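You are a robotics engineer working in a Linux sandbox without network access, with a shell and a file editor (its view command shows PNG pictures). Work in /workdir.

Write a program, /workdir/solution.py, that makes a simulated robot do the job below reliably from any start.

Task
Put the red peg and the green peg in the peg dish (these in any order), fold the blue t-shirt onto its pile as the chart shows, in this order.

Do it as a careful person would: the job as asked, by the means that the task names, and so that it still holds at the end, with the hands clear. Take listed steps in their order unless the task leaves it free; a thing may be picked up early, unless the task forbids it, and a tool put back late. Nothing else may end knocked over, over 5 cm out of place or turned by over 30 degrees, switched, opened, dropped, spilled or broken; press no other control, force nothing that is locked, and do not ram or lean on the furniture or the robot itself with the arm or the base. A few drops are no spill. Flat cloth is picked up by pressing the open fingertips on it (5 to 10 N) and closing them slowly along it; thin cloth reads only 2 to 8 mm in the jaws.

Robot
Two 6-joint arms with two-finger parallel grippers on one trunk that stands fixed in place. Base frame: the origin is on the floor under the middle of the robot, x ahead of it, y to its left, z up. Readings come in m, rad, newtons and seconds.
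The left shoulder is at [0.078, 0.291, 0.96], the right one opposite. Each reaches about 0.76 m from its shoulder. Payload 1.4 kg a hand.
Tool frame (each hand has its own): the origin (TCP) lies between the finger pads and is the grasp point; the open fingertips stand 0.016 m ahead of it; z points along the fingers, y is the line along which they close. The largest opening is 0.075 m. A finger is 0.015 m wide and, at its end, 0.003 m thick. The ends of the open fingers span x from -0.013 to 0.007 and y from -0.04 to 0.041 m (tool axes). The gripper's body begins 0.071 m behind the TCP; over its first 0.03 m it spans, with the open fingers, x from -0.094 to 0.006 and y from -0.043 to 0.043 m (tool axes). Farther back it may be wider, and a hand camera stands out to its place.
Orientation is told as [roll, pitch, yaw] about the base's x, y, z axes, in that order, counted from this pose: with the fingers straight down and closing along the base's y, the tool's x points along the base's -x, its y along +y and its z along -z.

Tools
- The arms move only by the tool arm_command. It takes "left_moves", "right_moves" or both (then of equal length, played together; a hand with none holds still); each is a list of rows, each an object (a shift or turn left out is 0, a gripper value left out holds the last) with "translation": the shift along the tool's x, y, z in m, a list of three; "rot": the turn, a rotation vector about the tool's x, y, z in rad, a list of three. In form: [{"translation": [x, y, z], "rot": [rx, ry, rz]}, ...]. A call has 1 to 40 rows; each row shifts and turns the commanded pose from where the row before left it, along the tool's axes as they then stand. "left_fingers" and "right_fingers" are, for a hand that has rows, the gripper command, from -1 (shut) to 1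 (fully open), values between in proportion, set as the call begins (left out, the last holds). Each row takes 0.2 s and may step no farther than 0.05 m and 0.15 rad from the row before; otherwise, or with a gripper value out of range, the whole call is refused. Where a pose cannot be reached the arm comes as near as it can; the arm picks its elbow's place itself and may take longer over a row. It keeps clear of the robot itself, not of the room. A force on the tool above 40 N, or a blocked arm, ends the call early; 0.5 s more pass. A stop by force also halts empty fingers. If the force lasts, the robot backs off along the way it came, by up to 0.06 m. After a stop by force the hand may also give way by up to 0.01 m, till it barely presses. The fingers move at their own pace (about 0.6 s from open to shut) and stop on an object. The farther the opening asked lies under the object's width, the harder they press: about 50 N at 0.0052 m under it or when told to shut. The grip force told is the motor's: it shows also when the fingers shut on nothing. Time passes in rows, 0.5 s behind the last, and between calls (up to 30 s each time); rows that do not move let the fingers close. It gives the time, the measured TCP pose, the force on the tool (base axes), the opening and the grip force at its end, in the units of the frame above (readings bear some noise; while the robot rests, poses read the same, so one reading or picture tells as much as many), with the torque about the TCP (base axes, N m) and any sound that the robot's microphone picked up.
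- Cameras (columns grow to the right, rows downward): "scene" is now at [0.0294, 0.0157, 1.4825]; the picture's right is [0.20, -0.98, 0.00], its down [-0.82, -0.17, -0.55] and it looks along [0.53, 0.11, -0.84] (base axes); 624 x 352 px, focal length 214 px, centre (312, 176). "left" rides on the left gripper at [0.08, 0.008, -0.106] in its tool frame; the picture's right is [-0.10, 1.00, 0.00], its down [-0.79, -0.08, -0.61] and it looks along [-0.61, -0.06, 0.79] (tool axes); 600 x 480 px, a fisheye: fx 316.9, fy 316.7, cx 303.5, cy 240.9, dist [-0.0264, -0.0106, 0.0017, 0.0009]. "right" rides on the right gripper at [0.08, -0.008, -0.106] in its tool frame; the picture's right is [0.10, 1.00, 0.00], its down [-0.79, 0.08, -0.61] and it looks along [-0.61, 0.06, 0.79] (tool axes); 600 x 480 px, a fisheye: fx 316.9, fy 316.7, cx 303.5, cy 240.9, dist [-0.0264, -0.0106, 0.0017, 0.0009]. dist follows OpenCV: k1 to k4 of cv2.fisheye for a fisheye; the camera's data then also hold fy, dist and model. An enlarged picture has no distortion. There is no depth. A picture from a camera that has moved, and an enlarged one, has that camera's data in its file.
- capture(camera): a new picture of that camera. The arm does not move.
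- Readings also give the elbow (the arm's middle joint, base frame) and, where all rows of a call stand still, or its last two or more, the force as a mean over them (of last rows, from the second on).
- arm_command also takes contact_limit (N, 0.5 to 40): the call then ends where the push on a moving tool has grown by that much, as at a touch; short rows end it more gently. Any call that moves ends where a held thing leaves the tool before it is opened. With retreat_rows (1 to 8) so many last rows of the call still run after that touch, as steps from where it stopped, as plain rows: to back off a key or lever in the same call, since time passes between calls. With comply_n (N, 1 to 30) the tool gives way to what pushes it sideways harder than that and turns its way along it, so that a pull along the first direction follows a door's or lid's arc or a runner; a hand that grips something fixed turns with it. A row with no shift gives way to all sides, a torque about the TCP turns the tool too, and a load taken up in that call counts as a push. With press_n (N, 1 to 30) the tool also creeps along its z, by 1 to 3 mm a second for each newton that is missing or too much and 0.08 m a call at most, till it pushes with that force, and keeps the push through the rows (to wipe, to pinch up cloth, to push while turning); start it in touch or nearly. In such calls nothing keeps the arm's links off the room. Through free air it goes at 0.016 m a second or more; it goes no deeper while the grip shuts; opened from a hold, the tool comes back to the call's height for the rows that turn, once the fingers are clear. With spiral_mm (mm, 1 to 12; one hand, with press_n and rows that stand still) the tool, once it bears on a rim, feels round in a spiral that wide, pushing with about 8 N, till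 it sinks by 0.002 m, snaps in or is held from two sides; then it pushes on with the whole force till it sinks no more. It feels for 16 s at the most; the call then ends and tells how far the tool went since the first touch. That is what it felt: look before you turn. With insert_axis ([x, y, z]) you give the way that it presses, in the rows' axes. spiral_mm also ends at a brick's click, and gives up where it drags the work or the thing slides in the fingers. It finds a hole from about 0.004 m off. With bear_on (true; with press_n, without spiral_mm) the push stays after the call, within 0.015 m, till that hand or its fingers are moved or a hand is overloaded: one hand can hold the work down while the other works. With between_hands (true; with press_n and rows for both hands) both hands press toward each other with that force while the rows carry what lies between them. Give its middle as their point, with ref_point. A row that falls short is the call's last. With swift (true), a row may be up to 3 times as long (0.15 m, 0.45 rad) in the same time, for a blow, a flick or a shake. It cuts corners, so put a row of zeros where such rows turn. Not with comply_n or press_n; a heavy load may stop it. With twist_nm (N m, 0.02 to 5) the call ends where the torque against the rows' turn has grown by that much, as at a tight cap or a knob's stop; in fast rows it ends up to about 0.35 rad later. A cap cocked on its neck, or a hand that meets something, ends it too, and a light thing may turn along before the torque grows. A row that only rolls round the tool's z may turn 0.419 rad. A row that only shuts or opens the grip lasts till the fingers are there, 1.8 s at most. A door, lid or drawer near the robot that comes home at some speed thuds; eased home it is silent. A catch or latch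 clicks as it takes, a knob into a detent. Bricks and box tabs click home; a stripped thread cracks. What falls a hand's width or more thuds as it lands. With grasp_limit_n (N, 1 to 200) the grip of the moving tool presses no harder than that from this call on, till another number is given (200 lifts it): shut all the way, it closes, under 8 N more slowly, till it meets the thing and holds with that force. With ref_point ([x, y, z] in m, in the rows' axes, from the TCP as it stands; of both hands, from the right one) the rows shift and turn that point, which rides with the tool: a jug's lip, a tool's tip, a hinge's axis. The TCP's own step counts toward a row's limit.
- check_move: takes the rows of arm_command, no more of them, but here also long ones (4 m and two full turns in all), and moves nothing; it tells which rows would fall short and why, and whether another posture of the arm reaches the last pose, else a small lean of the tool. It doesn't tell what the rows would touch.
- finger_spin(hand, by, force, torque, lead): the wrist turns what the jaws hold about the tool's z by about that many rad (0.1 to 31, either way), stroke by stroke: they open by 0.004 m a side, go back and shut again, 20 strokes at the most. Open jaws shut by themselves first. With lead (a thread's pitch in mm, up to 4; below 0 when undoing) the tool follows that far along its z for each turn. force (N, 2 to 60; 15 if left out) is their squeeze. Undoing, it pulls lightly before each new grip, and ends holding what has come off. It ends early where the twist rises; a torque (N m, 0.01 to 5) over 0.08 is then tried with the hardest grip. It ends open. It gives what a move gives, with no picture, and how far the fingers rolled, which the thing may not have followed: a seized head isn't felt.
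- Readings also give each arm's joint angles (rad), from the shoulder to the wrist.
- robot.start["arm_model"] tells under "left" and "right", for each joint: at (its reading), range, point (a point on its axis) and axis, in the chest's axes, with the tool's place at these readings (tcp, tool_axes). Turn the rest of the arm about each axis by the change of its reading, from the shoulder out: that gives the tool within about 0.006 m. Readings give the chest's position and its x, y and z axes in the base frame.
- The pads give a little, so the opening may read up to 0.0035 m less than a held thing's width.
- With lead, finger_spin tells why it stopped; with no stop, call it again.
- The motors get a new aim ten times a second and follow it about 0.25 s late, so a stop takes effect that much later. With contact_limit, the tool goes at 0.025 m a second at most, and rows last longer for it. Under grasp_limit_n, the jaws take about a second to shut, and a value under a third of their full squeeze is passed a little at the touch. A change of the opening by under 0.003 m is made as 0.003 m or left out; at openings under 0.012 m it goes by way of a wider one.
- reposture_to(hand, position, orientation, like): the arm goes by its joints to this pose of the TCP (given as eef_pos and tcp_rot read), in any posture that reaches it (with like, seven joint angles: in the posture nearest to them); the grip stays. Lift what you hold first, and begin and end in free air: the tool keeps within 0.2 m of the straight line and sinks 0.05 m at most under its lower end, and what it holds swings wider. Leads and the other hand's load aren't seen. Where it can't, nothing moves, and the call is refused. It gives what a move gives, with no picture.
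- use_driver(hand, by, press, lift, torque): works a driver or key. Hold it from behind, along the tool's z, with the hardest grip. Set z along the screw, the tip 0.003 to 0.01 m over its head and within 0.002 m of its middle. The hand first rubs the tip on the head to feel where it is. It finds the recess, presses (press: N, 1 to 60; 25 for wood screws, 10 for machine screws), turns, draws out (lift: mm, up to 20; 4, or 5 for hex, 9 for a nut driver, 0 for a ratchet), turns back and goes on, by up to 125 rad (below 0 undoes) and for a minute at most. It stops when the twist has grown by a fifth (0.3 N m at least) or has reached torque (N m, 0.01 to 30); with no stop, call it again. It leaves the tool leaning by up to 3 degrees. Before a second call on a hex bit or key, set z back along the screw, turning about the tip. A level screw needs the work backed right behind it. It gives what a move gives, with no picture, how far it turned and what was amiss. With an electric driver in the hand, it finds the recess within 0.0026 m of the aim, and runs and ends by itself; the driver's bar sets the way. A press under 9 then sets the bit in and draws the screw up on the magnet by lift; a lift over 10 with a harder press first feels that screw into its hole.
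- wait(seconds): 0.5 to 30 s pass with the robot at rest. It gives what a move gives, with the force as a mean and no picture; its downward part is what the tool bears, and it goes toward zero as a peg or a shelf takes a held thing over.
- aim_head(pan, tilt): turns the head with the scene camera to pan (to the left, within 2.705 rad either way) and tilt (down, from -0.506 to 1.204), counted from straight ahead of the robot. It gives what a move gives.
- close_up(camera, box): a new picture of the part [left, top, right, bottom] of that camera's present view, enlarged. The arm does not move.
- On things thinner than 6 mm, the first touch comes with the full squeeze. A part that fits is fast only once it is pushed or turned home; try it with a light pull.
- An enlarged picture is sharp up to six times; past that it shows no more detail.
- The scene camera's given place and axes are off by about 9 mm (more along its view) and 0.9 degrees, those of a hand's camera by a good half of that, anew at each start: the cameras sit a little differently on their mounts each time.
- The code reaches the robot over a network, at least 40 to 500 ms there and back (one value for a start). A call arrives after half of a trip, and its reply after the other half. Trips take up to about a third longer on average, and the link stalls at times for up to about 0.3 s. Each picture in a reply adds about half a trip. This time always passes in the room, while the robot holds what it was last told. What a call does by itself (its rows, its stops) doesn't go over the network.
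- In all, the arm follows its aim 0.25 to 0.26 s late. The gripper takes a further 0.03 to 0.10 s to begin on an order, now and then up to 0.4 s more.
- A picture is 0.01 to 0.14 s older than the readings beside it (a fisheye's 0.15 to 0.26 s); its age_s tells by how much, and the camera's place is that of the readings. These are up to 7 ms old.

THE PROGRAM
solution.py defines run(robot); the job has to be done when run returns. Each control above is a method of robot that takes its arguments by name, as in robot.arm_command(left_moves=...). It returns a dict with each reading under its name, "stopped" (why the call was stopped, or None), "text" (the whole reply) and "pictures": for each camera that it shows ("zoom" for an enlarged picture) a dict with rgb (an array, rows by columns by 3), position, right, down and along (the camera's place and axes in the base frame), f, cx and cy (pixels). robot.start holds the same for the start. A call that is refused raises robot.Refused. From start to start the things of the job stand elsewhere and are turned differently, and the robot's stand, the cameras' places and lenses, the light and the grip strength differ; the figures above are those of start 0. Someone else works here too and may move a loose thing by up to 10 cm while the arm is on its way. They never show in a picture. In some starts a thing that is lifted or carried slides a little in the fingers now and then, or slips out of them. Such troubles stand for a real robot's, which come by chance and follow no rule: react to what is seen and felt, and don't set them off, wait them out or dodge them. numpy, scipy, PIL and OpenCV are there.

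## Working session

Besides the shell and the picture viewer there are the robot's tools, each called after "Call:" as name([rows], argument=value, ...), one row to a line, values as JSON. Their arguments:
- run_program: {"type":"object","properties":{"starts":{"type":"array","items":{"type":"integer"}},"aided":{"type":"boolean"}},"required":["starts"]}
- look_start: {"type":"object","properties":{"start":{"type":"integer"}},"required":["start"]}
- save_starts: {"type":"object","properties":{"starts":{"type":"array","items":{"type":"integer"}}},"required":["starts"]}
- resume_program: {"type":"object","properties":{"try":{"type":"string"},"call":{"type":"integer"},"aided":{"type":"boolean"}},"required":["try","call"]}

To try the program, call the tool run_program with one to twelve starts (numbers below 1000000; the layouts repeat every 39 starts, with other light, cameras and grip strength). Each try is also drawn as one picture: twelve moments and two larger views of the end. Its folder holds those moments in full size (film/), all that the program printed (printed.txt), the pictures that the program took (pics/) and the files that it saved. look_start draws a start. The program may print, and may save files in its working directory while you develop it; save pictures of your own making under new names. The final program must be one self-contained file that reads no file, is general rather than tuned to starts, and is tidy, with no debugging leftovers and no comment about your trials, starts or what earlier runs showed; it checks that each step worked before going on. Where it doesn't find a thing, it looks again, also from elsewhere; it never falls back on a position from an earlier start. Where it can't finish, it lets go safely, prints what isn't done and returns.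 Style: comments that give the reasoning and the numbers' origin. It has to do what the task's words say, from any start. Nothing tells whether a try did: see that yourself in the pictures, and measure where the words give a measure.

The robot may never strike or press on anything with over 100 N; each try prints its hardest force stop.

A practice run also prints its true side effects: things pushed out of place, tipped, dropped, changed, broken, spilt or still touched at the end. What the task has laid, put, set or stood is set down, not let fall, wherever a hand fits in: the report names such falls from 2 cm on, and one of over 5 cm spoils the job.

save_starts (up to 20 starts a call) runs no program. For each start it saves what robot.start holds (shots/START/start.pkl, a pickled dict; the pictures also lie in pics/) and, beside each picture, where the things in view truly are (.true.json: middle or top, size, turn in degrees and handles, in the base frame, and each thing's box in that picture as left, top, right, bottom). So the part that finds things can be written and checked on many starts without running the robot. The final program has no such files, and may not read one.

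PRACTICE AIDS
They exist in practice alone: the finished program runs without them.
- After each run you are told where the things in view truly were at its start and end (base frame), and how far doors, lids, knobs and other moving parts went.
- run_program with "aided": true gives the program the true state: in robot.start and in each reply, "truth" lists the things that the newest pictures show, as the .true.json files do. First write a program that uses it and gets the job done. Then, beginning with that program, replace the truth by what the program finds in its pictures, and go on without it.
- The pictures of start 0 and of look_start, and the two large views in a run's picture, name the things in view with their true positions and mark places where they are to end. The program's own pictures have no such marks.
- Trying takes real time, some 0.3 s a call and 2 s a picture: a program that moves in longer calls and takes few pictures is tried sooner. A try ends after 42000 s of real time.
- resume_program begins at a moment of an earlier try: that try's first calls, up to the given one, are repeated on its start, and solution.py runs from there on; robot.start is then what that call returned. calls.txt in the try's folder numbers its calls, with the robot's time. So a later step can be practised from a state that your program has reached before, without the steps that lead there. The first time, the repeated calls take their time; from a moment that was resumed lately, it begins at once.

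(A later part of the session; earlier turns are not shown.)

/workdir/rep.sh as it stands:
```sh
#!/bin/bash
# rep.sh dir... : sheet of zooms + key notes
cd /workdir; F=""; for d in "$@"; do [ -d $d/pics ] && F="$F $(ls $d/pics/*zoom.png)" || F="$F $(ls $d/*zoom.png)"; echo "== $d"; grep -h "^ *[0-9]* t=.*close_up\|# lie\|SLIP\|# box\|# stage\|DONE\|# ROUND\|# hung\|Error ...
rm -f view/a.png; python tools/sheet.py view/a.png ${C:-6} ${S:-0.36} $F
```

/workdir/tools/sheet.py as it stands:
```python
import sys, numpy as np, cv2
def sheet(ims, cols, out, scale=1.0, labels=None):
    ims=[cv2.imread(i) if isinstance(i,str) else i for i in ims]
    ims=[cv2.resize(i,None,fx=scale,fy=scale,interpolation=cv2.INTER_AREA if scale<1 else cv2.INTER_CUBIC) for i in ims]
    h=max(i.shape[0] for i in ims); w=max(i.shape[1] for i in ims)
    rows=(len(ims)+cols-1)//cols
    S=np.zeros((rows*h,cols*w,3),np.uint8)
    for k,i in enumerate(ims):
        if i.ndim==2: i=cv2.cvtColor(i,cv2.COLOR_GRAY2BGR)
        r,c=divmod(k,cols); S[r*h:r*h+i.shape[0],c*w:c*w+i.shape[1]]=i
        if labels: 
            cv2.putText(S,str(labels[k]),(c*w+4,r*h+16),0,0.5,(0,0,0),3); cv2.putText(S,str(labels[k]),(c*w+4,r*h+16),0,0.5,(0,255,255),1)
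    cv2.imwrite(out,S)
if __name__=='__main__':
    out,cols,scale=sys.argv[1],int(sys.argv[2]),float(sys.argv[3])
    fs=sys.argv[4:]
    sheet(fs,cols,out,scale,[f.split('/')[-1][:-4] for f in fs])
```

```bash
cd /workdir; cat p/h_spread.py
```

```text
# ---------------------------------------------------------------- spreading the shirt
# The outline of half the shirt as it lies flat: distance from the middle line, height above the hem.
PATTERN = np.array([[0.04, 0], [0.148, 0], [0.15, 0.245], [0.19, 0.23], [0.245, 0.305], [0.137, 0.378], [0.052, 0.423]])
HALF_BODY, SHIRT_LENGTH = PATTERN[2, 0], PATTERN[-1, 1]
LONGEST = 0.52                                  # the shirt's diagonal: it hangs no lower than this
FOLDED_WIDTH, FOLDED_LENGTH = 0.182, 0.22       # as the chart and the pile have them
FOLD = FOLDED_WIDTH / 2
TOLERANCE = 0.025                               # by the task, for the size and for the edges on the pile


class Stage:
    """The place on the table where the shirt is worked on, lying sideways, with the pile and the dish.

    "out" runs across the shirt, away from the robot, and "along" to the left.
    """

    def __init__(self, body, table):
        self.body, self.table = body, table
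        self.pile = find_pile(body, table)
        self.dish = Box(body, 'dish', dish_map, DISH_SIZE, DISH_RIM, *rectangle(table.dish)[::2])
        x, y, turn = (a.ravel() for a in np.meshgrid(
            np.arange(0.25, 0.6, 0.01), np.arange(-0.36, 0.36, 0.015), np.arange(-1.0, 0.55, 0.1)))
        middle = np.stack([x, y], -1)

        def spots(outs, alongs):
            return placed(np.array(list(itertools.product(outs, alongs))), middle, turn)

        covered = spots([-0.1, 0, 0.1, 0.2, 0.25], np.linspace(-0.23, 0.23, 5))
        cost = (beyond(0.025 - sample(distance_to(table.chart), covered)).max(1)
                + 3 * beyond(0.005 - sample(table.depth, covered)).max(1)
                + 2 * beyond(0.27 - spots([-0.11], [-0.18, 0.18])[..., 0]).max(1) + 0.05 * turn ** 2)
        for hand in BOTH:
            corners = np.hstack([spots([0.137], [0.197 * SIDE[hand]]), spots([0.18], [0.14 * SIDE[hand]])])
            cost += 6 * beyond(length(corners - WAIST[hand, :2]) - 0.48).max(1) ** 2
        best = np.argmin(cost)
        self.middle, self.out, self.along = middle[best], heading(turn[best]), across(heading(turn[best]))
        note('stage', self.middle, turn[best], 'cost', cost[best])  #dev

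    def at(self, out, along=0.0):
        """A place on the stage, as the hands reckon it."""
        offset = (self.body.offset(LEFT) + self.body.offset(RIGHT)) / 2
        return self.middle + offset + out * self.out + along * self.along

    def shirt(self, height=0.003):
        """Map of the shirt, from a picture of the stage or else of the whole table."""
        for region in (self.middle + np.array([[-0.2, -0.38], [0.36, 0.38], [-0.2, 0.38], [0.36, -0.38]]), None):
            self.view = self.body.scene(region)
            allowed = ~grown(self.pile.cover, 0.012) & ~self.table.chart & (self.table.depth > -0.06)
            if found := parts(cloth_map(self.view, TABLE + height) & allowed & (length(MAP_POINTS) < 0.95), 0.006):
                tell(self.body, 'seen')  #dev
                return found[0]
        raise Trouble('the shirt is not in sight')

    def free(self, *things):
        """Map of the distance to the chart, some other things, and the table's edge."""
        return np.minimum(distance_to(np.any([self.table.chart, *things], 0)), self.table.depth + 0.03)

    def clear(self):
        """Slide the pile and the dish out of the 0.26 m to either side that the shirt takes."""
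        for box, side, other in ((self.pile, -1, self.dish), (self.dish, 1, self.pile)):
            def gap(middle, angle):
                return np.min(side * (placed(CORNERS * box.size, middle, angle) - self.middle) @ self.along, -1)

            def cost(middle, angle):
                return (beyond(0.285 - gap(middle, angle)) + 0.2 * box.from_home(middle, angle)
                        + beyond(0.05 - sample(self.table.depth, middle)) + beyond(0.32 - middle[..., 0]))

            if gap(box.middle, box.angle) < 0.25:
                if box is self.pile:
                    box.drag(cost)
                else:
                    box.push(cost, self.free(other.map, self.shirt()))

    def restore(self):
        for box, other in ((self.pile, self.dish), (self.dish, self.pile)):
            if box.from_home(box.middle, box.angle) > 0.025:
                box.push(box.from_home, self.free(other.map))


class Lie:
    """How the shirt lies, by the outline of its far side: its hem's middle, and its ways across and up."""

    def __init__(self, cloth, stage):
        edge, start = along_border(PATTERN, 0.016) - [0.1, 0.2], MAP_POINTS[cloth].mean(0) + 0.08 * stage.out
        fits = [fit_shape(cloth, edge * [1, -SIDE[hand]], start, bearing(stage.out), 0.12, 0.7) for hand in BOTH]
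        # The outer half of the sleeve does not count in the end; it does no harm if that lies tucked in.
        fits = [fit_shape(cloth, edge[edge[:, 0] < 0.08] * [1, -SIDE[hand]], *fits[hand][1:], 0.012, 0.12) for hand in BOTH]
        self.hem_hand = int(np.argmin([fit[0] for fit in fits]))
        misfit, middle, angle = fits[self.hem_hand]
        self.cloth, self.out = cloth, heading(angle)
        self.up = -SIDE[self.hem_hand] * across(self.out)
        self.origin = middle - 0.1 * self.out - 0.2 * self.up
        # A smooth side fits within 0.005 m, and the shirt then shows 0.11 square metres.
        self.flat = misfit < 0.007 and area(cloth) > 0.09
        point, inward, straight = straight_side(cloth, -self.out)
        self.fold, self.inward = point, -inward
        folds = [(self.at(0, up) - point) @ self.inward for up in (0.0, SHIRT_LENGTH)]
        self.neat = self.flat and straight > 0.22 and all(abs(fold - FOLD) < TOLERANCE for fold in folds)
        note('lie: misfit', misfit, 'area', area(cloth), 'flat', self.flat, 'hem', self.hem_hand, 'turn', np.degrees(angle), 'straight', straight, 'folds', np.array(folds), 'neat', self.neat)  #dev

    def at(self, out, up):
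        return self.origin + out * self.out + up * self.up


def hanging(body, stage, hands):
    """How far the shirt hangs below the hands at most, and over half of their spread; and whether its print shows."""
    view, tips = body.scene(), np.array([body.tip(hand) for hand in hands])
    line = np.linspace(tips[0] + at_height(0.06 * stage.along, 0.0), tips[-1] - at_height(0.06 * stage.along, 0.0), 100)
    drops = np.arange(0.03, tips[0, 2] - TABLE + 0.03, 0.004)
    pixels = view.pixels(line - drops[:, None, None] * UP)
    columns, rows = np.moveaxis(np.clip(pixels, 0, np.array(view.blue.shape[::-1]) - 1).astype(int), -1, 0)
    shown = sample(grown(stage.pile.cover, 0.02).astype(float), view.cast(pixels, TABLE)) == 0
    lowest = np.sort(np.max((view.blue[rows, columns] & shown) * drops[:, None], 0))
    suns = np.count_nonzero((view.sun[rows, columns] & shown)[drops < 0.27])
    note('hung', lowest[-3], 'median', np.median(lowest), 'low quarter', lowest[25], 'sun', suns, 'spread', length(tips[0] - tips[-1])); look(body, 'hung')  #dev
    return np.clip(lowest[-3], 0.18, LONGEST), lowest[40], suns > 15


def draw_taut(body, middle, way, height):
    """Lift the shirt by both hands and part them till it is taut. Returns how far apart they are."""
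    lift(body, abreast(middle, way, max(spread_of(body), 0.2)), height)
    # Taut cloth holds the soft arms back by about half of a step.
    while (spread := spread_of(body)) < LONGEST - 0.03:
        carry(body, {hand: [at_height(place, TABLE + height)] for hand, place in abreast(middle, way, spread + 0.045).items()})
        note('spread', spread, 'gain', spread_of(body) - spread)  #dev
        if spread_of(body) < spread + 0.031:
            break
    return spread_of(body) - 0.015


def best_tip(stage, cloth, hands, direction=None):
    """The hand, and the pick, for the tip that stands out the most in a direction, or else from the middle."""
    border, middle = outline(grown(grown(cloth, -0.007), 0.007)), MAP_POINTS[cloth].mean(0)
    reach = length(border[:, None] - WAIST[hands, :2])
    worth = (length(border - middle) if direction is None else (border - middle) @ unit(direction))
    worth -= 2 * (beyond(reach.min(1) - PINCH_REACH - 0.01) + beyond(0.02 - sample(stage.table.depth, border))
                  + beyond(0.27 - border[:, 0]))
    tip = border[np.argmax(ndimage.uniform_filter1d(worth, 5, mode='wrap'))]
    point = within(cloth, tip)
    return hands[np.argmin(length(tip - WAIST[hands, :2]))], (point, bearing(across(tip - point)), np.pi / 2)


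def trail(body, stage, hand):
    """Hang the shirt from one hand and draw its lowest end out on the table, for the other hand."""
    way = SIDE[hand] * stage.along
    lift(body, {hand: stage.at(0.02) - 0.13 * way}, LONGEST + 0.02)
    lay(body, {hand: stage.at(0.02) + 0.21 * way}, way, hanging(body, stage, [hand])[0], 0.35, 0.06)
    return {1 - hand: -way}


def shake_out(body, stage, newer):
    """Hang the shirt taut between the hands and lay it down. Returns where to look for the next tips.

    What hangs lowest is a corner. While the hands have opposite corners the shirt hangs doubled
    and short; then the newer grip stays, and that corner is the next one.
    """
    spread = draw_taut(body, stage.at(0.16), -stage.out, 0.48)
    hung, mostly, _ = hanging(body, stage, BOTH)
    if hung < 0.36:
        side, older = SIDE[newer], 1 - newer
        ends = abreast(stage.at(-0.1, side * min(0.15 - spread / 2, 0)), -stage.out, spread)
        lay(body, ends, -stage.out, hung, np.clip(0.62 - stage.middle[0], 0.16, hung), 0.08)
        carry(body, {older: [at_height(stage.at(-0.07, -side * min(spread / 2, 0.17)), TABLE + 0.03)]})
        let_go(body, [older])
        body.park([older])
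        return {older: stage.out + 0.3 * side * stage.along}
    if mostly > 0.36:
        # It hangs by the hem or the shoulders, and is turned so that it comes to lie sideways.
        way = -stage.along
        middle = stage.at(max(0.0, 0.28 + spread / 2 - stage.middle[0]))
        carry(body, {hand: [at_height(place, TABLE + 0.48)] for hand, place in abreast(middle - 0.2 * way, way, spread).items()})
        lay(body, abreast(middle + 0.19 * way, way, spread), way, hung, 0.41)
    else:
        lay(body, abreast(stage.at(-0.1), -stage.out, spread), -stage.out, hung, 0.35)
    if body.tip(LEFT)[2] > TABLE + 0.035:
        carry(body, {hand: [at_height(body.tip(hand), TABLE + 0.02)] for hand in BOTH})
    let_go(body, BOTH)
    body.park()
    return {hand: stage.out + SIDE[hand] * stage.along for hand in BOTH}


def turn_over(body, stage, lie):
    """Lift the shirt by the line on which its far side is to be folded, and lay it down toward the robot.

    That turns it over, with that side and its sleeve folded in on top. Returns whether it then
    lies face down.
    """
    hem, shoulder = chord(lie.cloth, lie.at(FOLD - 0.003, 0.2), lie.up)
    hem = chord(lie.cloth, hem + 0.018 * lie.up, lie.out)[1] - (HALF_BODY - FOLD + 0.005) * lie.out
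    pinch(body, lie.cloth, {lie.hem_hand: (hem, bearing(lie.out), 0.4),
                            1 - lie.hem_hand: (shoulder - 0.022 * lie.up, bearing(lie.out), 0.4)})
    # The shoulders need the most reach later on, so it is laid as far toward the hem's side as
    # leaves the near hem corner within reach of the other hand.
    shifts = SIDE[lie.hem_hand] * np.linspace(-0.06, 0.03, 10)
    corners = stage.at(-0.075, shifts[:, None] + 0.18 * SIDE[lie.hem_hand])
    shift = shifts[np.argmin(np.abs(length(corners - WAIST[1 - lie.hem_hand, :2]) - 0.56))]
    # The shoulders lie a little farther out, which leaves both hands room there when the hem comes up.
    out = heading(bearing(stage.out) + 0.07 * SIDE[lie.hem_hand])
    ends = abreast(stage.at(0.008 - FOLD, shift), -out, spread_of(body) + 0.012)
    # The sleeve hangs 0.34 m, curled toward the robot, and is brushed out over the table first,
    # from as far out as the chart allows. The side seam hangs 0.245 m, and is drawn 0.03 m.
    far = min(0.385, *(sample(distance_to(stage.table.chart), end + 0.25 * out) + 0.235 for end in ends.values()))
    lift(body, {hand: end + far * out for hand, end in ends.items()}, 0.365)
    face_down = hanging(body, stage, BOTH)[2]
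    lay(body, ends, -out, 0.245, 0.275, first=[(far - 0.01, 0.325), (0.29, 0.3)])
    look(body, 'laid')  #dev
    let_go(body, BOTH)
    body.park()
    return face_down


def put_down(body, stage):
    """Set down on the stage what the hands still hold, and open them."""
    held = [hand for hand in BOTH if holds(body, hand) and body.tip(hand)[2] > TABLE + 0.035]
    with contextlib.suppress(Slip):
        if held:
            places = abreast(stage.at(0.0), -stage.out, 0.2)
            carry(body, {hand: [at_height(places[hand], max(body.tip(hand)[2], TABLE + 0.12)),
                                at_height(places[hand], TABLE + 0.03)] for hand in held}, spins=(0, 0))
    if low := [hand for hand in BOTH if np.abs(body.aim[hand] - PARK[hand]).max() > 0.1]:
        let_go(body, low)
    body.park()


def spread_out(body, stage):
    """Work on the shirt till it lies face down with its near side folded in."""
    wanted, face_down, tries = {}, False, 0
    for _ in range(ROUNDS):
        cloth = stage.shirt()
        try:
            lie = None if len(wanted) == 1 else Lie(cloth, stage)
            if lie and lie.neat and face_down:
                return
            face_down = False
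            if lie and lie.flat:
                face_down = turn_over(body, stage, lie)
                wanted = {hand: stage.out + SIDE[hand] * stage.along for hand in BOTH}
                continue
            picks = dict(best_tip(stage, cloth, [hand], direction) for hand, direction in wanted.items())
            # Both far corners are taken at once, unless they are one, or that has twice been in vain.
            tries += len(picks) == 2
            if not picks or len(picks) == 2 and (tries > 2 or length(picks[LEFT][0] - picks[RIGHT][0]) < 0.18):
                picks, tries = dict([best_tip(stage, cloth, BOTH)]), 0
            note('ROUND', list(picks), 'area', area(cloth))  #dev
            pinch(body, cloth, picks)
            newer = max(picks)
            wanted = shake_out(body, stage, newer) if holds(body, 1 - newer) else trail(body, stage, newer)
        except Slip as slip:
            note('SLIP', slip)  #dev
            put_down(body, stage)
            wanted = {}
    raise Trouble('the shirt could not be spread out')
```

```bash
cd /workdir; cat p/g_cloth.py; cat tools/dev.py; cat e.py
```

```text
# ---------------------------------------------------------------- handling cloth
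PINCH_OPENING, PINCH_FORCE = 0.04, 6.0    # the ridge between the jaws is half the opening high
PINCH_TILT = 0.45                         # fingers that lean more slide over the cloth
PINCH_REACH = 0.565                       # from the waist, with that tilt
HOVER = 0.07                              # fingertips pass over any fold at this height


def within(cloth, tip, least=0.022):
    """The point nearest to a tip of the cloth at which both fingertips are on it."""
    inner = MAP_POINTS[grown(cloth, -0.014)]
    gaps = length(inner - tip)
    return inner[np.argmin(np.where(gaps > least, gaps, 1))]


def chord(cloth, point, direction):
    """The first and the last place at which a line through a point lies on the cloth."""
    line = point + np.arange(-0.5, 0.5, CELL / 2)[:, None] * direction
    line = line[sample(cloth.astype(float), line) > 0.5]
    if not len(line):
        raise Slip('the shirt does not lie as it should')
    return line[[0, -1]]


def seen_shift(view, cloth, point, guess, level):
    """How far the cloth round a point lies, in a hand's view, from where a map has it."""
    near = CELL * np.stack(np.mgrid[-32:33, -32:33], -1)
    around = point + guess + CELL * np.stack(np.mgrid[-50:51, -50:51], -1)
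    shape = sample(cloth.astype(float), point + near)
    weight = np.exp(-(length(near) / 0.045) ** 2)
    blue = sample(cloth_map(view, level).astype(float), around)
    known = view.on_level(level, ~view.hidden, points=around)[0]
    misfit = sum(cv2.matchTemplate(a.astype(np.float32), b.astype(np.float32), cv2.TM_CCORR)
                 for a, b in ((known * blue, weight * (1 - shape)), (known * (1 - blue), weight * shape)))
    shifts = CELL * np.stack(np.mgrid[-18:19, -18:19], -1)
    misfit = misfit / weight.sum() + 20 * length(shifts) ** 2       # along a straight edge, stay
    note('shift', guess + shifts.reshape(-1, 2)[np.argmin(misfit)], 'misfit', misfit.min())  #dev
    return guess + shifts.reshape(-1, 2)[np.argmin(misfit)]


def hover(body, cloth, picks, level, height=HOVER, tilt=PINCH_TILT, later=(None, None)):
    """Hold the hands over {hand: (point of a map, direction of the jaws' travel, slack of that)}.

    Each hand's camera then tells where that hand has the point, which is added to its offsets.
    Returns the places at which the hands touch the table there.
    """
    options = [(np.zeros(1), q[None]) for q in body.joints()]
    for hand, (point, closing, slack) in picks.items():
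        options[hand] = grips(body.room, hand, at_height(point + body.offset(hand), level - 0.003),
                              closing, slack, tilt, later[hand])
    for wider in (0, 1.5 * MARGIN, 3 * MARGIN, np.inf):
        poses = best_pair(options, [height * (hand in picks) for hand in BOTH], wider)
        if poses is None:
            raise Blocked('the cloth is out of reach')
        with contextlib.suppress(Blocked):
            body.transit({hand: shifted(hand, poses[hand], height * UP) for hand in picks}, opening=PINCH_OPENING)
            break
    places = {}
    for hand, (point, _, _) in picks.items():
        guess = body.offset(hand)
        body.offsets[hand].append(seen_shift(body.hand_view(hand), cloth, point, guess, level))
        tip, body.pinched[hand], _ = forward(hand, poses[hand])
        places[hand] = tip + at_height(body.offsets[hand][-1] - guess, 0.0)
        note('hover', hand, point, 'closing', np.degrees(bearing(body.pinched[hand][:, 1])), 'tilt', np.arccos(-body.pinched[hand][2, 2]))  #dev
    return places


def pinch(body, cloth, picks, level=TABLE + 0.003, later=(None, None)):
    """Pinch the cloth up at some picks. Returns the points of the map that the hands have come to."""
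    body.press(hover(body, cloth, picks, level, later=later), PINCH_FORCE)
    body.fingers(picks, 0.0)
    peek(body, picks)  #dev
    check_hold(body, picks)
    return {hand: body.tip(hand)[:2] - body.offsets[hand][-1] for hand in picks}


def holds(body, hand):
    """Shut jaws read nothing, and one fold of the shirt 0.002 m."""
    return 0.001 < body.opening(hand) < 0.025


def check_hold(body, hands):
    if not all(holds(body, hand) for hand in hands):
        raise Slip('the cloth is not in the fingers')


def carry(body, stops, speed=0.35, leans=None, spins=None):
    """Lead the held cloth through {hand: points}; the hands tilt as their reach requires.

    Two hands swing round their middle. They turn with the line between them, or else by their
    spins. leans tells for each stop which way, and by how many rad, the wrists go ahead of the fingers.
    """
    hands = sorted(stops)
    knots = np.stack([np.vstack([body.tip(hand), stops[hand]]) for hand in hands], 1)
    middle, half = knots.mean(1), knots[:, 0] - knots.mean(1)
    values = np.c_[middle, length(half[:, :2]), np.unwrap(bearing(half)), half[:, 2],
                   np.zeros((len(knots), 2)) if leans is None else np.vstack([np.zeros(2), leans])]
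    fine = np.linspace(0, len(knots) - 1, 4 * len(knots) - 3)[1:]
    steps = np.stack([np.interp(fine, np.arange(len(knots)), column) for column in values.T], -1)
    half = at_height(steps[:, 3:4] * heading(steps[:, 4]), steps[:, 5])
    axes = {}
    for hand in hands:
        turns = steps[:, 4] - values[0, 4] if spins is None else spins[hand] * np.minimum(1.3 * fine / fine[-1], 1)
        axes[hand] = np.array([leaned(turned(body.pinched[hand], turn), lean) for turn, lean in zip(turns, steps[:, 6:])])
        body.pinched[hand] = turned(body.pinched[hand], turns[-1])
    body.lead({hand: steps[:, :3] + sign * half for hand, sign in zip(hands, (1, -1))},
              0.012 if leans is None else 0.04, axes, speed=speed)
    check_hold(body, hands)


def let_go(body, hands, wipe=None):
    """Open the fingers and draw them out of the ridge.

    A wipe goes across the ridge, about as a vector says, so that the rear finger lays it flat.
    """
    body.fingers(hands, PINCH_OPENING)
    tracks = {hand: body.tip(hand) + np.outer([0.004, 0.05], UP) for hand in hands}
    for hand in hands if wipe is not None else []:
        closing = body.pinched[hand][:2, 1]
        way = length(wipe) * unit(wipe + (closing @ wipe) * closing)
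        tracks[hand] = body.tip(hand) + at_height(np.outer([0.3, 0.6, 0.9, 1, 1], way), [0, -0.002, -0.002, 0.01, 0.05])
    body.lead(tracks, 0.05, speed=0.24 if wipe is None else 0.14)
    peek(body, hands)  #dev


def spread_of(body):
    return length(body.tip(LEFT) - body.tip(RIGHT))


def abreast(middle, way, spread):
    """Places of the two hands, some way apart, that go side by side along a way toward the robot."""
    return {hand: middle - SIDE[hand] * spread / 2 * across(way) for hand in BOTH}


def lift(body, places, height):
    """Lift the shirt clear of the table, and bring the hands to {hand: place} at a height."""
    clear = max(TABLE + 0.18, *(body.tip(hand)[2] for hand in places))
    carry(body, {hand: [at_height(body.tip(hand), clear), at_height(place, TABLE + height)]
                 for hand, place in places.items()}, speed=0.4)


def lay(body, ends, way, hung, laid, lowest=0.018, first=()):
    """Lay some length of the hanging shirt down while the hands go along a way to {hand: place}.

    The face that looks along the way goes down. The hands run ahead of the cloth at first, so
    that it leaves the table at 60 degrees and is drawn out flat. Each stop, also of those that
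    come first, is a distance from the end and a height.
    """
    stops = [*first, (laid, hung + 0.01), (laid - 0.025, hung - 0.03), (0.23 * laid, hung - 0.49 * laid), (0.0, hung - 0.92 * laid)]
    carry(body, {hand: [at_height(end - back * way, TABLE + max(height, lowest)) for back, height in stops]
                 for hand, end in ends.items()}, speed=0.3)


# ---- development only
import time as _time, builtins as _b, pickle as _pk, traceback as _tb
np.set_printoptions(precision=3, suppress=True, linewidth=220)
_log = open('log.txt', 'w')
_T0 = _time.time(); CAP = 55; import os as _os, re as _re; START = int(_re.findall(r'\d+', _os.getcwd())[-1])
def note(*a): _b.print('   #', *[round(float(x), 4) if isinstance(x, (float, np.floating)) else x for x in a], file=_log, flush=True)
def dump(name, img): cv2.imwrite(name + '.png', img)
class Spy:
    def __init__(s, r): s.r = r; s.start = r.start; s.Refused = r.Refused; s.n = 0; s.body = None; s.truth = r.start.get('truth'); s.cpu = _time.process_time()
    def __getattr__(s, name):
        def call(**kw):
            if _time.time() - _T0 > CAP * 60: raise TimeoutError('dev cap')
            t = _time.time(); cpu = _time.process_time() - s.cpu; r = getattr(s.r, name)(**kw); s.n += 1; s.truth = r.get('truth', s.truth)
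            hs = [h for h in HANDS if h + '_moves' in kw and h + '_eef_pos' in r]
            msg = f"{s.n:3d} t={r.get('t')} cpu {cpu:.1f} real {_time.time() - t:.0f} {name} " + ' '.join(f'{k}={len(v) if "moves" in k else round(v, 2) if isinstance(v, float) else v}' for k, v in kw.items())
            for h in hs: msg += f"\n      {h[0]} p={np.array(r[h + '_eef_pos'])} F={r[h + '_contact_force']} w={r[h + '_gripper_width']}"
            for l in r['text'].split('\n'):
                if l and not l.startswith(('t:', 'chest', 'head', 'left_', 'right_', 'left joints allow', 'right joints allow', 'stops so far')) and name not in ('capture', 'close_up'): msg += '\n      !! ' + l[:600]
            _b.print(msg, file=_log, flush=True); s.cpu = _time.process_time(); return r
        return call
def true(body, name='blue t-shirt'):
    return next((t for t in body.robot.truth or [] if t['name'] == name and 'centre' in t), None)
_send0 = Body._send
def _send1(s, path, hands, opening, **o):
    ok = _send0(s, path, hands, opening, **o)
    note('lag mm', *[((s.pose(h)[0] - forward(h, s.aim[h])[0]) * 1000).round(0) for h in hands], 'mrad', *[((s.aim[h] - s.joints()[h]) * 1000).round(0) for h in hands]); return ok
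Body._send = _send1
_run = run
def run(robot):
    try: main(Spy(robot))
    except Exception: note(_tb.format_exc())
def look(body, tag):
    p = np.array([body.tip(h) for h in BOTH if np.abs(body.aim[h] - PARK[h]).max() > 0.2]); m = p.mean(0)
    c = body.wide.pixels(m - UP * max(m[2] - TABLE - 0.04, 0) / 2 + [0.04, 0, 0]); r = np.array([110, 62]) * (1.4 if m[2] > 1.05 else 1.0)
    body.robot.close_up(camera='scene', box=np.clip([c - r, c + r], 0, [624, 352]).astype(int).ravel().tolist()); tell(body, tag)
def tell(body, tag):
    t = true(body); note('TRUE', tag, t and {k: t.get(k) for k in ('own_corners', 'neck', 'lies_open', 'top_z', 'size', 'centre', 'yaw')}, 'tips', body.tip(0), body.tip(1))
PEEK = False
def peek(body, hands):
    if PEEK:
        for h in hands: body.robot.capture(camera=HANDS[h])
def resumed(robot):
    robot.start = dict(robot.start); robot.start['pictures'] = {h: robot.capture(camera=h)['pictures'][h] for h in HANDS}
    return Body(robot)
def slabs(body): note('TRUE', [(t['name'][:6], t['centre'], t.get('yaw', t.get('turn_deg'))) for t in body.robot.truth or [] if t['name'] in ('folded blue t-shirt', 'peg dish') and 'centre' in t])
ROUNDS, PEEK, CAP, ATTEMPTS = (3 if "EMU" in globals() else 12), False, 125, 2
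def zoom(body, pile, tag):
    body.park(); body.scene(pile.middle + 0.17 * heading(np.arange(8) * np.pi / 4)); tell(body, tag); slabs(body)
_far = fold_far_side
def fold_far_side(*a):
    globals().update(PEEK=True, CAP=150); return _far(*a)
_restore = Stage.restore
def _restore2(stage):
    body, pile = stage.body, stage.pile
    _restore(stage); zoom(body, pile, 'restored')
    if pile.top == PILE_TOP: return
    body.room.touched = 'pile'
    for spot in placed(np.array([[0.05, 0.04], [0.05, -0.04], [-0.05, -0.04], [-0.05, 0.04]]), pile.middle, pile.angle):
        tip = at_height(spot + body.offset(RIGHT), PILE_TOP + 0.018)
        q = grips(body.room, RIGHT, tip, pile.angle, 1.5, 0.3)[1][0]
        body.transit({RIGHT: shifted(RIGHT, q, 0.05 * UP)}, opening=FULL_OPENING); peek(body, [RIGHT])
        body.press({RIGHT: tip}, 6.0); body.lead({RIGHT: [tip + 0.05 * UP]})
    zoom(body, pile, 'patted')
def main(robot):
    emu = "EMU" in globals(); flat = _os.environ.get('FLAT')
    if not flat and robot.start.get('t', 9) is not None and robot.start.get('t', 9) < 1: return _run(robot)
    if emu:
        for k, p in enumerate(EMU.pegs): p[0][:2] = np.array(EMU.L['dish'][:2]) + [0, 0.04 * k - 0.02]
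    body = resumed(robot); table = Table(body); stage = Stage(body, table)
    if emu and flat:
        globals().update(TOLERANCE=0.06, ROUNDS=5)
        stage.clear(); EMU.cl.place(stage.at(0.01), bearing(int(flat) * stage.along), False); EMU.cl.settle(0.2)
    if not emu: stage.clear = lambda: None; globals().update(TOLERANCE=0.05, ROUNDS=3, CAP=75, ATTEMPTS=1)
    fold_shirt(body, stage); slabs(body); _restore2(stage); note('ALL DONE')
```

```bash
cd /workdir; C=5 S=0.42 W=6000 ./rep.sh runs/028_start2; ls runs/028_start2 runs/028_start2/pics | head -120
```

```text
== runs/028_start2
 30| 31| 32|stage [0.38 0.  ] -0.0 cost 0.0243|drag goal [ 0.464 -0.386] 4.2176 cost 0.0548 -> 0.012| 38|drag goal [ 0.466 -0.379] 2.7852 cost 0.0131 -> 0.0111| 39|lie: misfit 0.0134 area 0.0341 flat False hem 1 turn 15.8709 straight 0.092 folds [0.03  0.044] neat False|ROUND [np.int64(0)] area 0.0341|hung 0.566 median 0.566 low quarter 0.478 sun 0 spread 0.0| 46| 48|ROUND [np.int64(1)] area 0.047|hung 0.294 median 0.202 low quarter 0.0 sun 0 spread 0.4515| 59| 65|ROUND [np.int64(0)] area 0.0758|hung 0.482 median 0.278 low quarter 0.0 sun 66 spread 0.3615| 75| 81|lie: misfit 0.0123 area 0.0708 flat False hem 1 turn -6.7895 straight 0.19 folds [-0.027  0.093] neat False|ROUND [np.int64(0), np.int64(1)] area 0.0708|hung 0.446 median 0.274 low quarter 0.242 sun 0 spread 0.3527| 92| 98|lie: misfit 0.013 area 0.0804 flat False hem 0 turn -44.2896 straight 0.034 folds [0.146 0.256] neat False|ROUND [np.int64(0), np.int64(1)] area 0.0804|hung 0.402 median 0.264 low quarter 0.218 sun 66 spread 0.3646|110|116|lie: misfit 0.0114 area 0.0774 flat False hem 1 turn 21.7151 straight 0.332 folds [ 0.089 -0.034] neat False|ROUND [np.int64(0)] area 0.0774|hung 0.278 median 0.238 low quarter 0.206 sun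 0 spread 0.0|123|125|ROUND [np.int64(1)] area 0.0512|hung 0.174 median 0.118 low quarter 0.05 sun 0 spread 0.4214|134|140|ROUND [np.int64(0)] area 0.0451|hung 0.398 median 0.258 low quarter 0.09 sun 0 spread 0.3523|149|155|lie: misfit 0.013 area 0.0783 flat False hem 1 turn -44.2896 straight 0.0 folds [-0.055 -0.055] neat False|ROUND [np.int64(0), np.int64(1)] area 0.0783|hung 0.498 median 0.406 low quarter 0.382 sun 0 spread 0.2055|164|171|lie: misfit 0.012 area 0.0655 flat False hem 1 turn 4.0107 straight 0.126 folds [ 0.105 -0.005] neat False|ROUND [np.int64(0), np.int64(1)] area 0.0655|hung 0.378 median 0.26 low quarter 0.0 sun 0 spread 0.2898|181|187|lie: misfit 0.0144 area 0.0728 flat False hem 0 turn -8.8522 straight 0.202 folds [0.116 0.056] neat False|ROUND [np.int64(1)] area 0.0728|hung 0.554 median 0.4 low quarter 0.062 sun 0 spread 0.0|194|196|ROUND [np.int64(0)] area 0.0495|hung 0.294 median 0.122 low quarter 0.0 sun 0 spread 0.4601|207|    raise Trouble('the shirt could not be spread out')|<run_path>.Trouble: the shirt could not be spread out|push pile side 1 slant 0.0 way 0.0553 turn 0.0 expect [ 0.463 -0.334] hand 1 opening 0.075 short None|220|ALL DONE ['the shirt onto its pile']|

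runs/028_start2:
calls.txt
film
film.png
log.txt
pics
printed.txt
solution.py

runs/028_start2/pics:
000_left.json
000_left.png
000_right.json
000_right.png
000_scene.json
000_scene.png
003_scene.json
003_scene.png
005_left.json
005_left.png
011_left.json
011_left.png
017_scene.json
017_scene.png
019_left.json
019_left.png
022_left.json
022_left.png
029_left.json
029_left.png
035_scene.json
035_scene.png
036_zoom.json
036_zoom.png
037_zoom.json
037_zoom.png
038_zoom.json
038_zoom.png
045_zoom.json
045_zoom.png
046_zoom.json
046_zoom.png
049_left.json
049_left.png
054_scene.json
054_scene.png
055_zoom.json
055_zoom.png
057_zoom.json
057_zoom.png
060_right.json
060_right.png
069_scene.json
069_scene.png
070_zoom.json
070_zoom.png
077_zoom.json
077_zoom.png
080_left.json
080_left.png
088_scene.json
088_scene.png
089_zoom.json
089_zoom.png
096_zoom.json
096_zoom.png
099_left.json
099_left.png
100_right.json
100_right.png
108_scene.json
108_scene.png
109_zoom.json
109_zoom.png
116_zoom.json
116_zoom.png
118_left.json
118_left.png
119_right.json
119_right.png
129_scene.json
129_scene.png
130_zoom.json
130_zoom.png
137_zoom.json
137_zoom.png
139_left.json
139_left.png
144_scene.json
144_scene.png
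145_zoom.json
145_zoom.png
147_zoom.json
147_zoom.png
149_right.json
149_right.png
156_scene.json
156_scene.png
157_zoom.json
157_zoom.png
163_zoom.json
163_zoom.png
166_left.json
166_left.png
172_scene.json
172_scene.png
173_zoom.json
173_zoom.png
179_zoom.json
179_zoom.png
182_left.json
182_left.png
183_right.json
183_right.png
188_scene.json
188_scene.png
189_zoom.json
189_zoom.png
197_zoom.json
197_zoom.png
```

View /workdir/view/a.png

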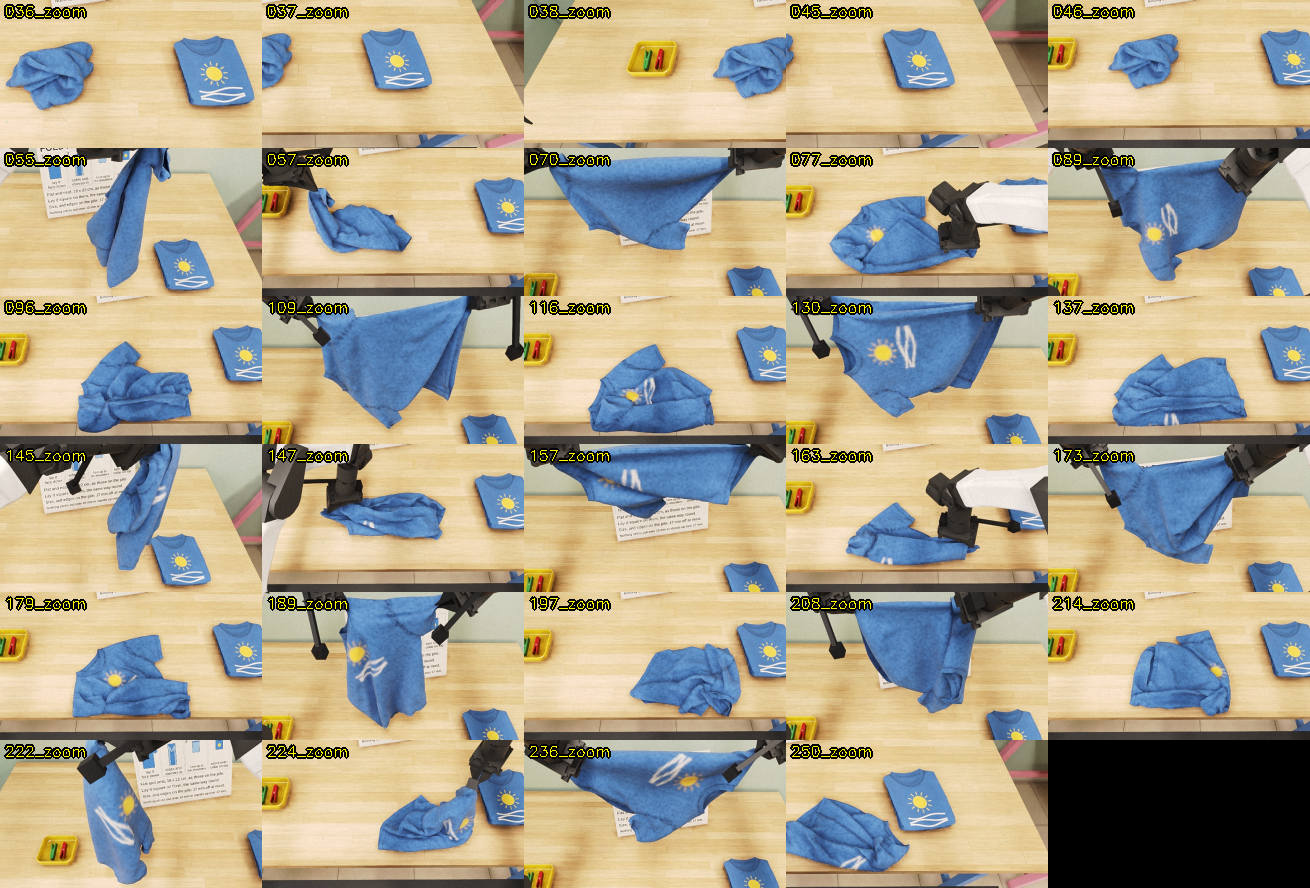

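```bash
cd /workdir; C=5 S=0.42 W=3500 ./rep.sh runs/028_start5; cp view/a.png view/s5.png; C=5 S=0.42 W=3500 ./rep.sh runs/028_start8; cp view/a.png view/s8.png; C=5 S=0.42 W=3500 ./rep.sh runs/028_start9; cp view/a.png view/s9.png
```

```text
== runs/028_start5
 28| 29| 30|stage [0.38 0.  ] -0.0 cost 0.0243|drag goal [ 0.462 -0.403] 18.8378 cost 0.0697 -> 0.014| 36|drag goal [ 0.464 -0.408] 17.4054 cost 0.0157 -> 0.0157| 37|lie: misfit 0.0131 area 0.0352 flat False hem 1 turn 4.1826 straight 0.098 folds [0.03 0.05] neat False|ROUND [np.int64(0)] area 0.0352|hung 0.562 median 0.56 low quarter 0.47 sun 0 spread 0.0| 44| 46|ROUND [np.int64(1)] area 0.0462|hung 0.294 median 0.212 low quarter 0.05 sun 0 spread 0.4258| 57| 63|ROUND [np.int64(0)] area 0.0755|hung 0.498 median 0.324 low quarter 0.258 sun 18 spread 0.3384| 73| 79|lie: misfit 0.0131 area 0.0637 flat False hem 1 turn -20.6265 straight 0.144 folds [-0.047  0.07 ] neat False|ROUND [np.int64(0), np.int64(1)] area 0.0637|hung 0.426 median 0.294 low quarter 0.278 sun 0 spread 0.3498| 90| 96|lie: misfit 0.0068 area 0.0704 flat False hem 1 turn -8.5371 straight 0.244 folds [-0.012  0.054] neat False|ROUND [np.int64(0), np.int64(1)] area 0.0704|hung 0.474 median 0.334 low quarter 0.138 sun 62 spread 0.3605|106|112|lie: misfit 0.0127 area 0.0643 flat False hem 1 turn 12.0321 straight 0.302 folds [ 0.03  -0.054] neat False|ROUND [np.int64(0)] area 0.0643|hung 0.482 median 0.126 low quarter 0.0 sun 0 spread 0.0|120|122|ROUND [np.int64(1)] area 0.0512|hung 0.126 median 0.106 low quarter 0.094 sun 0 spread 0.4491|133|139|ROUND [np.int64(0)] area 0.0541|hung 0.502 median 0.294 low quarter 0.258 sun 0 spread 0.3414|148|154|lie: misfit 0.0126 area 0.0553 flat False hem 0 turn 34.7785 straight 0.054 folds [0.014 0.155] neat False|ROUND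 [np.int64(0), np.int64(1)] area 0.0553|hung 0.35 median 0.278 low quarter 0.186 sun 0 spread 0.3526|165|171|ROUND [np.int64(0)] area 0.0652|hung 0.45 median 0.248 low quarter 0.042 sun 27 spread 0.4026|182|188|lie: misfit 0.0099 area 0.0443 flat False hem 0 turn -0.1719 straight 0.194 folds [-0.054 -0.06 ] neat False|ROUND [np.int64(0), np.int64(1)] area 0.0443|hung 0.45 median 0.316 low quarter 0.15 sun 79 spread 0.3837|198|204|lie: misfit 0.0104 area 0.0468 flat False hem 0 turn 3.094 straight 0.198 folds [-0.034 -0.021] neat False|ROUND [np.int64(1)] area 0.0468|hung 0.362 median 0.082 low quarter 0.046 sun 0 spread 0.0|211|    raise Trouble('the shirt could not be spread out')|<run_path>.Trouble: the shirt could not be spread out|push pile side 1 slant -0.25 way 0.0729 turn 0.0 expect [ 0.46  -0.336] hand 1 opening 0.075 short None|220|push pile side 0 slant 0.0 way 0.0139 turn -1.1945 expect [ 0.455 -0.32 ] hand 1 opening 0.075 short None|229|push pile side 3 slant 0.125 way 0.0183 turn -3.149 expect [ 0.45  -0.341] hand 1 opening 0.075 short None|233|push pile side 0 slant -0.25 way 0.0183 turn -1.5745 expect [ 0.462 -0.331] hand 1 opening 0.075 short 0.0145|241|ALL DONE ['the shirt onto its pile']|

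== runs/028_start8
 39| 40| 41|stage [0.37  0.015] -0.0 cost 0.0511|drag goal [ 0.388 -0.382] 12.1158 cost 0.1565 -> 0.032| 47|drag goal [ 0.39  -0.375] 7.1024 cost 0.0329 -> 0.0325| 48|lie: misfit 0.0132 area 0.0339 flat False hem 1 turn 15.0401 straight 0.09 folds [0.026 0.05 ] neat False|ROUND [np.int64(0)] area 0.0339|hung 0.53 median 0.422 low quarter 0.378 sun 0 spread 0.0| 55| 57|ROUND [np.int64(1)] area 0.039|hung 0.294 median 0.162 low quarter 0.054 sun 0 spread 0.3708| 73| 79|ROUND [np.int64(0)] area 0.0669|hung 0.494 median 0.322 low quarter 0.258 sun 79 spread 0.3461| 88| 94|lie: misfit 0.0132 area 0.0694 flat False hem 1 turn -14.3812 straight 0.212 folds [-0.049  0.07 ] neat False|ROUND [np.int64(0), np.int64(1)] area 0.0694|hung 0.41 median 0.286 low quarter 0.19 sun 0 spread 0.389|106|112|lie: misfit 0.0096 area 0.0792 flat False hem 1 turn 21.0562 straight 0.178 folds [ 0.099 -0.033] neat False|ROUND [np.int64(0), np.int64(1)] area 0.0792|hung 0.478 median 0.27 low quarter 0.198 sun 81 spread 0.3769|123|129|lie: misfit 0.0093 area 0.0524 flat False hem 0 turn 4.555 straight 0.306 folds [-0.031 -0.019] neat False|ROUND [np.int64(1)] area 0.0524|hung 0.314 median 0.07 low quarter 0.058 sun 94 spread 0.0|136|138|ROUND [np.int64(0)] area 0.0469|hung 0.266 median 0.114 low quarter 0.062 sun 33 spread 0.3894|147|153|ROUND [np.int64(1)] area 0.056|hung 0.45 median 0.41 low quarter 0.0 sun 0 spread 0.3669|162|168|lie: misfit 0.0125 area 0.0599 flat False hem 1 turn 6.0161 straight 0.166 folds [0.051 0.083] neat False|ROUND [np.int64(0), np.int64(1)] area 0.0599|hung 0.45 median 0.398 low quarter 0.378 sun 16 spread 0.2549|178|188|lie: misfit 0.0132 area 0.0827 flat False hem 0 turn -14.6964 straight 0.13 folds [0.13 0.06] neat False|ROUND [np.int64(0), np.int64(1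)] area 0.0827|hung 0.506 median 0.374 low quarter 0.246 sun 0 spread 0.3005|198|208|lie: misfit 0.0159 area 0.0522 flat False hem 1 turn 6.6177 straight 0.124 folds [0.205 0.103] neat False|ROUND [np.int64(1)] area 0.0522|hung 0.554 median 0.47 low quarter 0.358 sun 0 spread 0.0|215|217|ROUND [np.int64(0)] area 0.038|hung 0.31 median 0.146 low quarter 0.082 sun 0 spread 0.4301|228|    raise Trouble('the shirt could not be spread out')|<run_path>.Trouble: the shirt could not be spread out|push pile side 1 slant -0.25 way 0.1669 turn 0.0 expect [ 0.394 -0.218] hand 1 opening 0.075 short None|241|push pile side 3 slant 0.25 way 0.0318 turn -5.4709 expect [ 0.389 -0.239] hand 1 opening 0.075 short None|245|ALL DONE ['the shirt onto its pile']|

== runs/028_start9
 33| 34| 35|stage [0.38 0.  ] -0.0 cost 0.0273|drag goal [ 0.429 -0.419] -26.893 cost 0.1327 -> 0.028| 41|drag goal [ 0.427 -0.413] -25.4606 cost 0.0317 -> 0.0274| 42|lie: misfit 0.0131 area 0.0355 flat False hem 1 turn 17.7044 straight 0.09 folds [0.031 0.053] neat False|ROUND [np.int64(0)] area 0.0355|hung 0.358 median 0.17 low quarter 0.11 sun 0 spread 0.0| 49| 51|ROUND [np.int64(1)] area 0.0534|hung 0.198 median 0.158 low quarter 0.114 sun 0 spread 0.4047| 61| 67|ROUND [np.int64(0)] area 0.0467|hung 0.47 median 0.26 low quarter 0.218 sun 0 spread 0.377| 76| 82|lie: misfit 0.0131 area 0.0556 flat False hem 0 turn 35.2656 straight 0.066 folds [0.077 0.073] neat False|ROUND [np.int64(0), np.int64(1)] area 0.0556|hung 0.382 median 0.296 low quarter 0.154 sun 0 spread 0.3643| 91| 97|lie: misfit 0.0138 area 0.0861 flat False hem 1 turn -37.3282 straight 0.032 folds [-0.032  0.167] neat False|ROUND [np.int64(0), np.int64(1)] area 0.0861|hung 0.506 median 0.41 low quarter 0.394 sun 0 spread 0.2002|106|113|lie: misfit 0.0136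 area 0.0519 flat False hem 1 turn 1.3465 straight 0.146 folds [ 0.068 -0.025] neat False|ROUND [np.int64(0)] area 0.0519|hung 0.466 median 0.366 low quarter 0.342 sun 0 spread 0.0|120|122|ROUND [np.int64(1)] area 0.0449|hung 0.326 median 0.162 low quarter 0.126 sun 0 spread 0.4155|132|138|ROUND [np.int64(0)] area 0.0513|hung 0.386 median 0.366 low quarter 0.0 sun 0 spread 0.38|148|154|lie: misfit 0.0143 area 0.0721 flat False hem 0 turn 51.4803 straight 0.086 folds [0.047 0.158] neat False|ROUND [np.int64(0), np.int64(1)] area 0.0721|hung 0.446 median 0.41 low quarter 0.39 sun 0 spread 0.266|163|173|lie: misfit 0.0116 area 0.1052 flat False hem 1 turn 5.3858 straight 0.162 folds [0.173 0.141] neat False|ROUND [np.int64(0), np.int64(1)] area 0.1052|hung 0.49 median 0.376 low quarter 0.302 sun 83 spread 0.27|182|188|lie: misfit 0.0146 area 0.0555 flat False hem 1 turn -10.0841 straight 0.164 folds [-0.039  0.048] neat False|ROUND [np.int64(1)] area 0.0555|hung 0.314 median 0.16 low quarter 0.0 sun 0 spread 0.0|196|198|ROUND [np.int64(0)] area 0.0387|hung 0.218 median 0.164 low quarter 0.098 sun 31 spread 0.3254|208|    raise Trouble('the shirt could not be spread out')|<run_path>.Trouble: the shirt could not be spread out|push pile side 1 slant 0.25 way 0.1266 turn -10.883 expect [ 0.429 -0.287] hand 1 opening 0.075 short None|221|push pile side 1 slant 0.25 way 0.0729 turn 0.0 expect [ 0.478 -0.226] hand 1 opening 0.075 short 0.002|225|push pile side 1 slant 0.25 way 0.0241 turn -4.1506 expect [ 0.493 -0.208] hand 1 opening 0.075 short 0.0025|229|push pile side 3 slant -0.25 way 0.0961 turn 0.0 expect [ 0.432 -0.28 ] hand 0 opening 0.0177 short None|233|push pile side 1 slant 0.25 way 0.0553 turn -9.5048 expect [ 0.478 -0.231] hand 1 opening 0.075 short 0.0031|237|push pile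 side 3 slant -0.25 way 0.0961 turn 8.2566 expect [ 0.424 -0.309] hand 1 opening 0.0257 short None|241|push pile side 1 slant 0.25 way 0.0961 turn -16.5133 expect [ 0.471 -0.219] hand 1 opening 0.075 short 0.0084|245|push pile side 3 slant -0.25 way 0.0961 turn 16.5133 expect [ 0.419 -0.294] hand 0 opening 0.0177 short 0.0145|249|ALL DONE ['the shirt onto its pile']|
```

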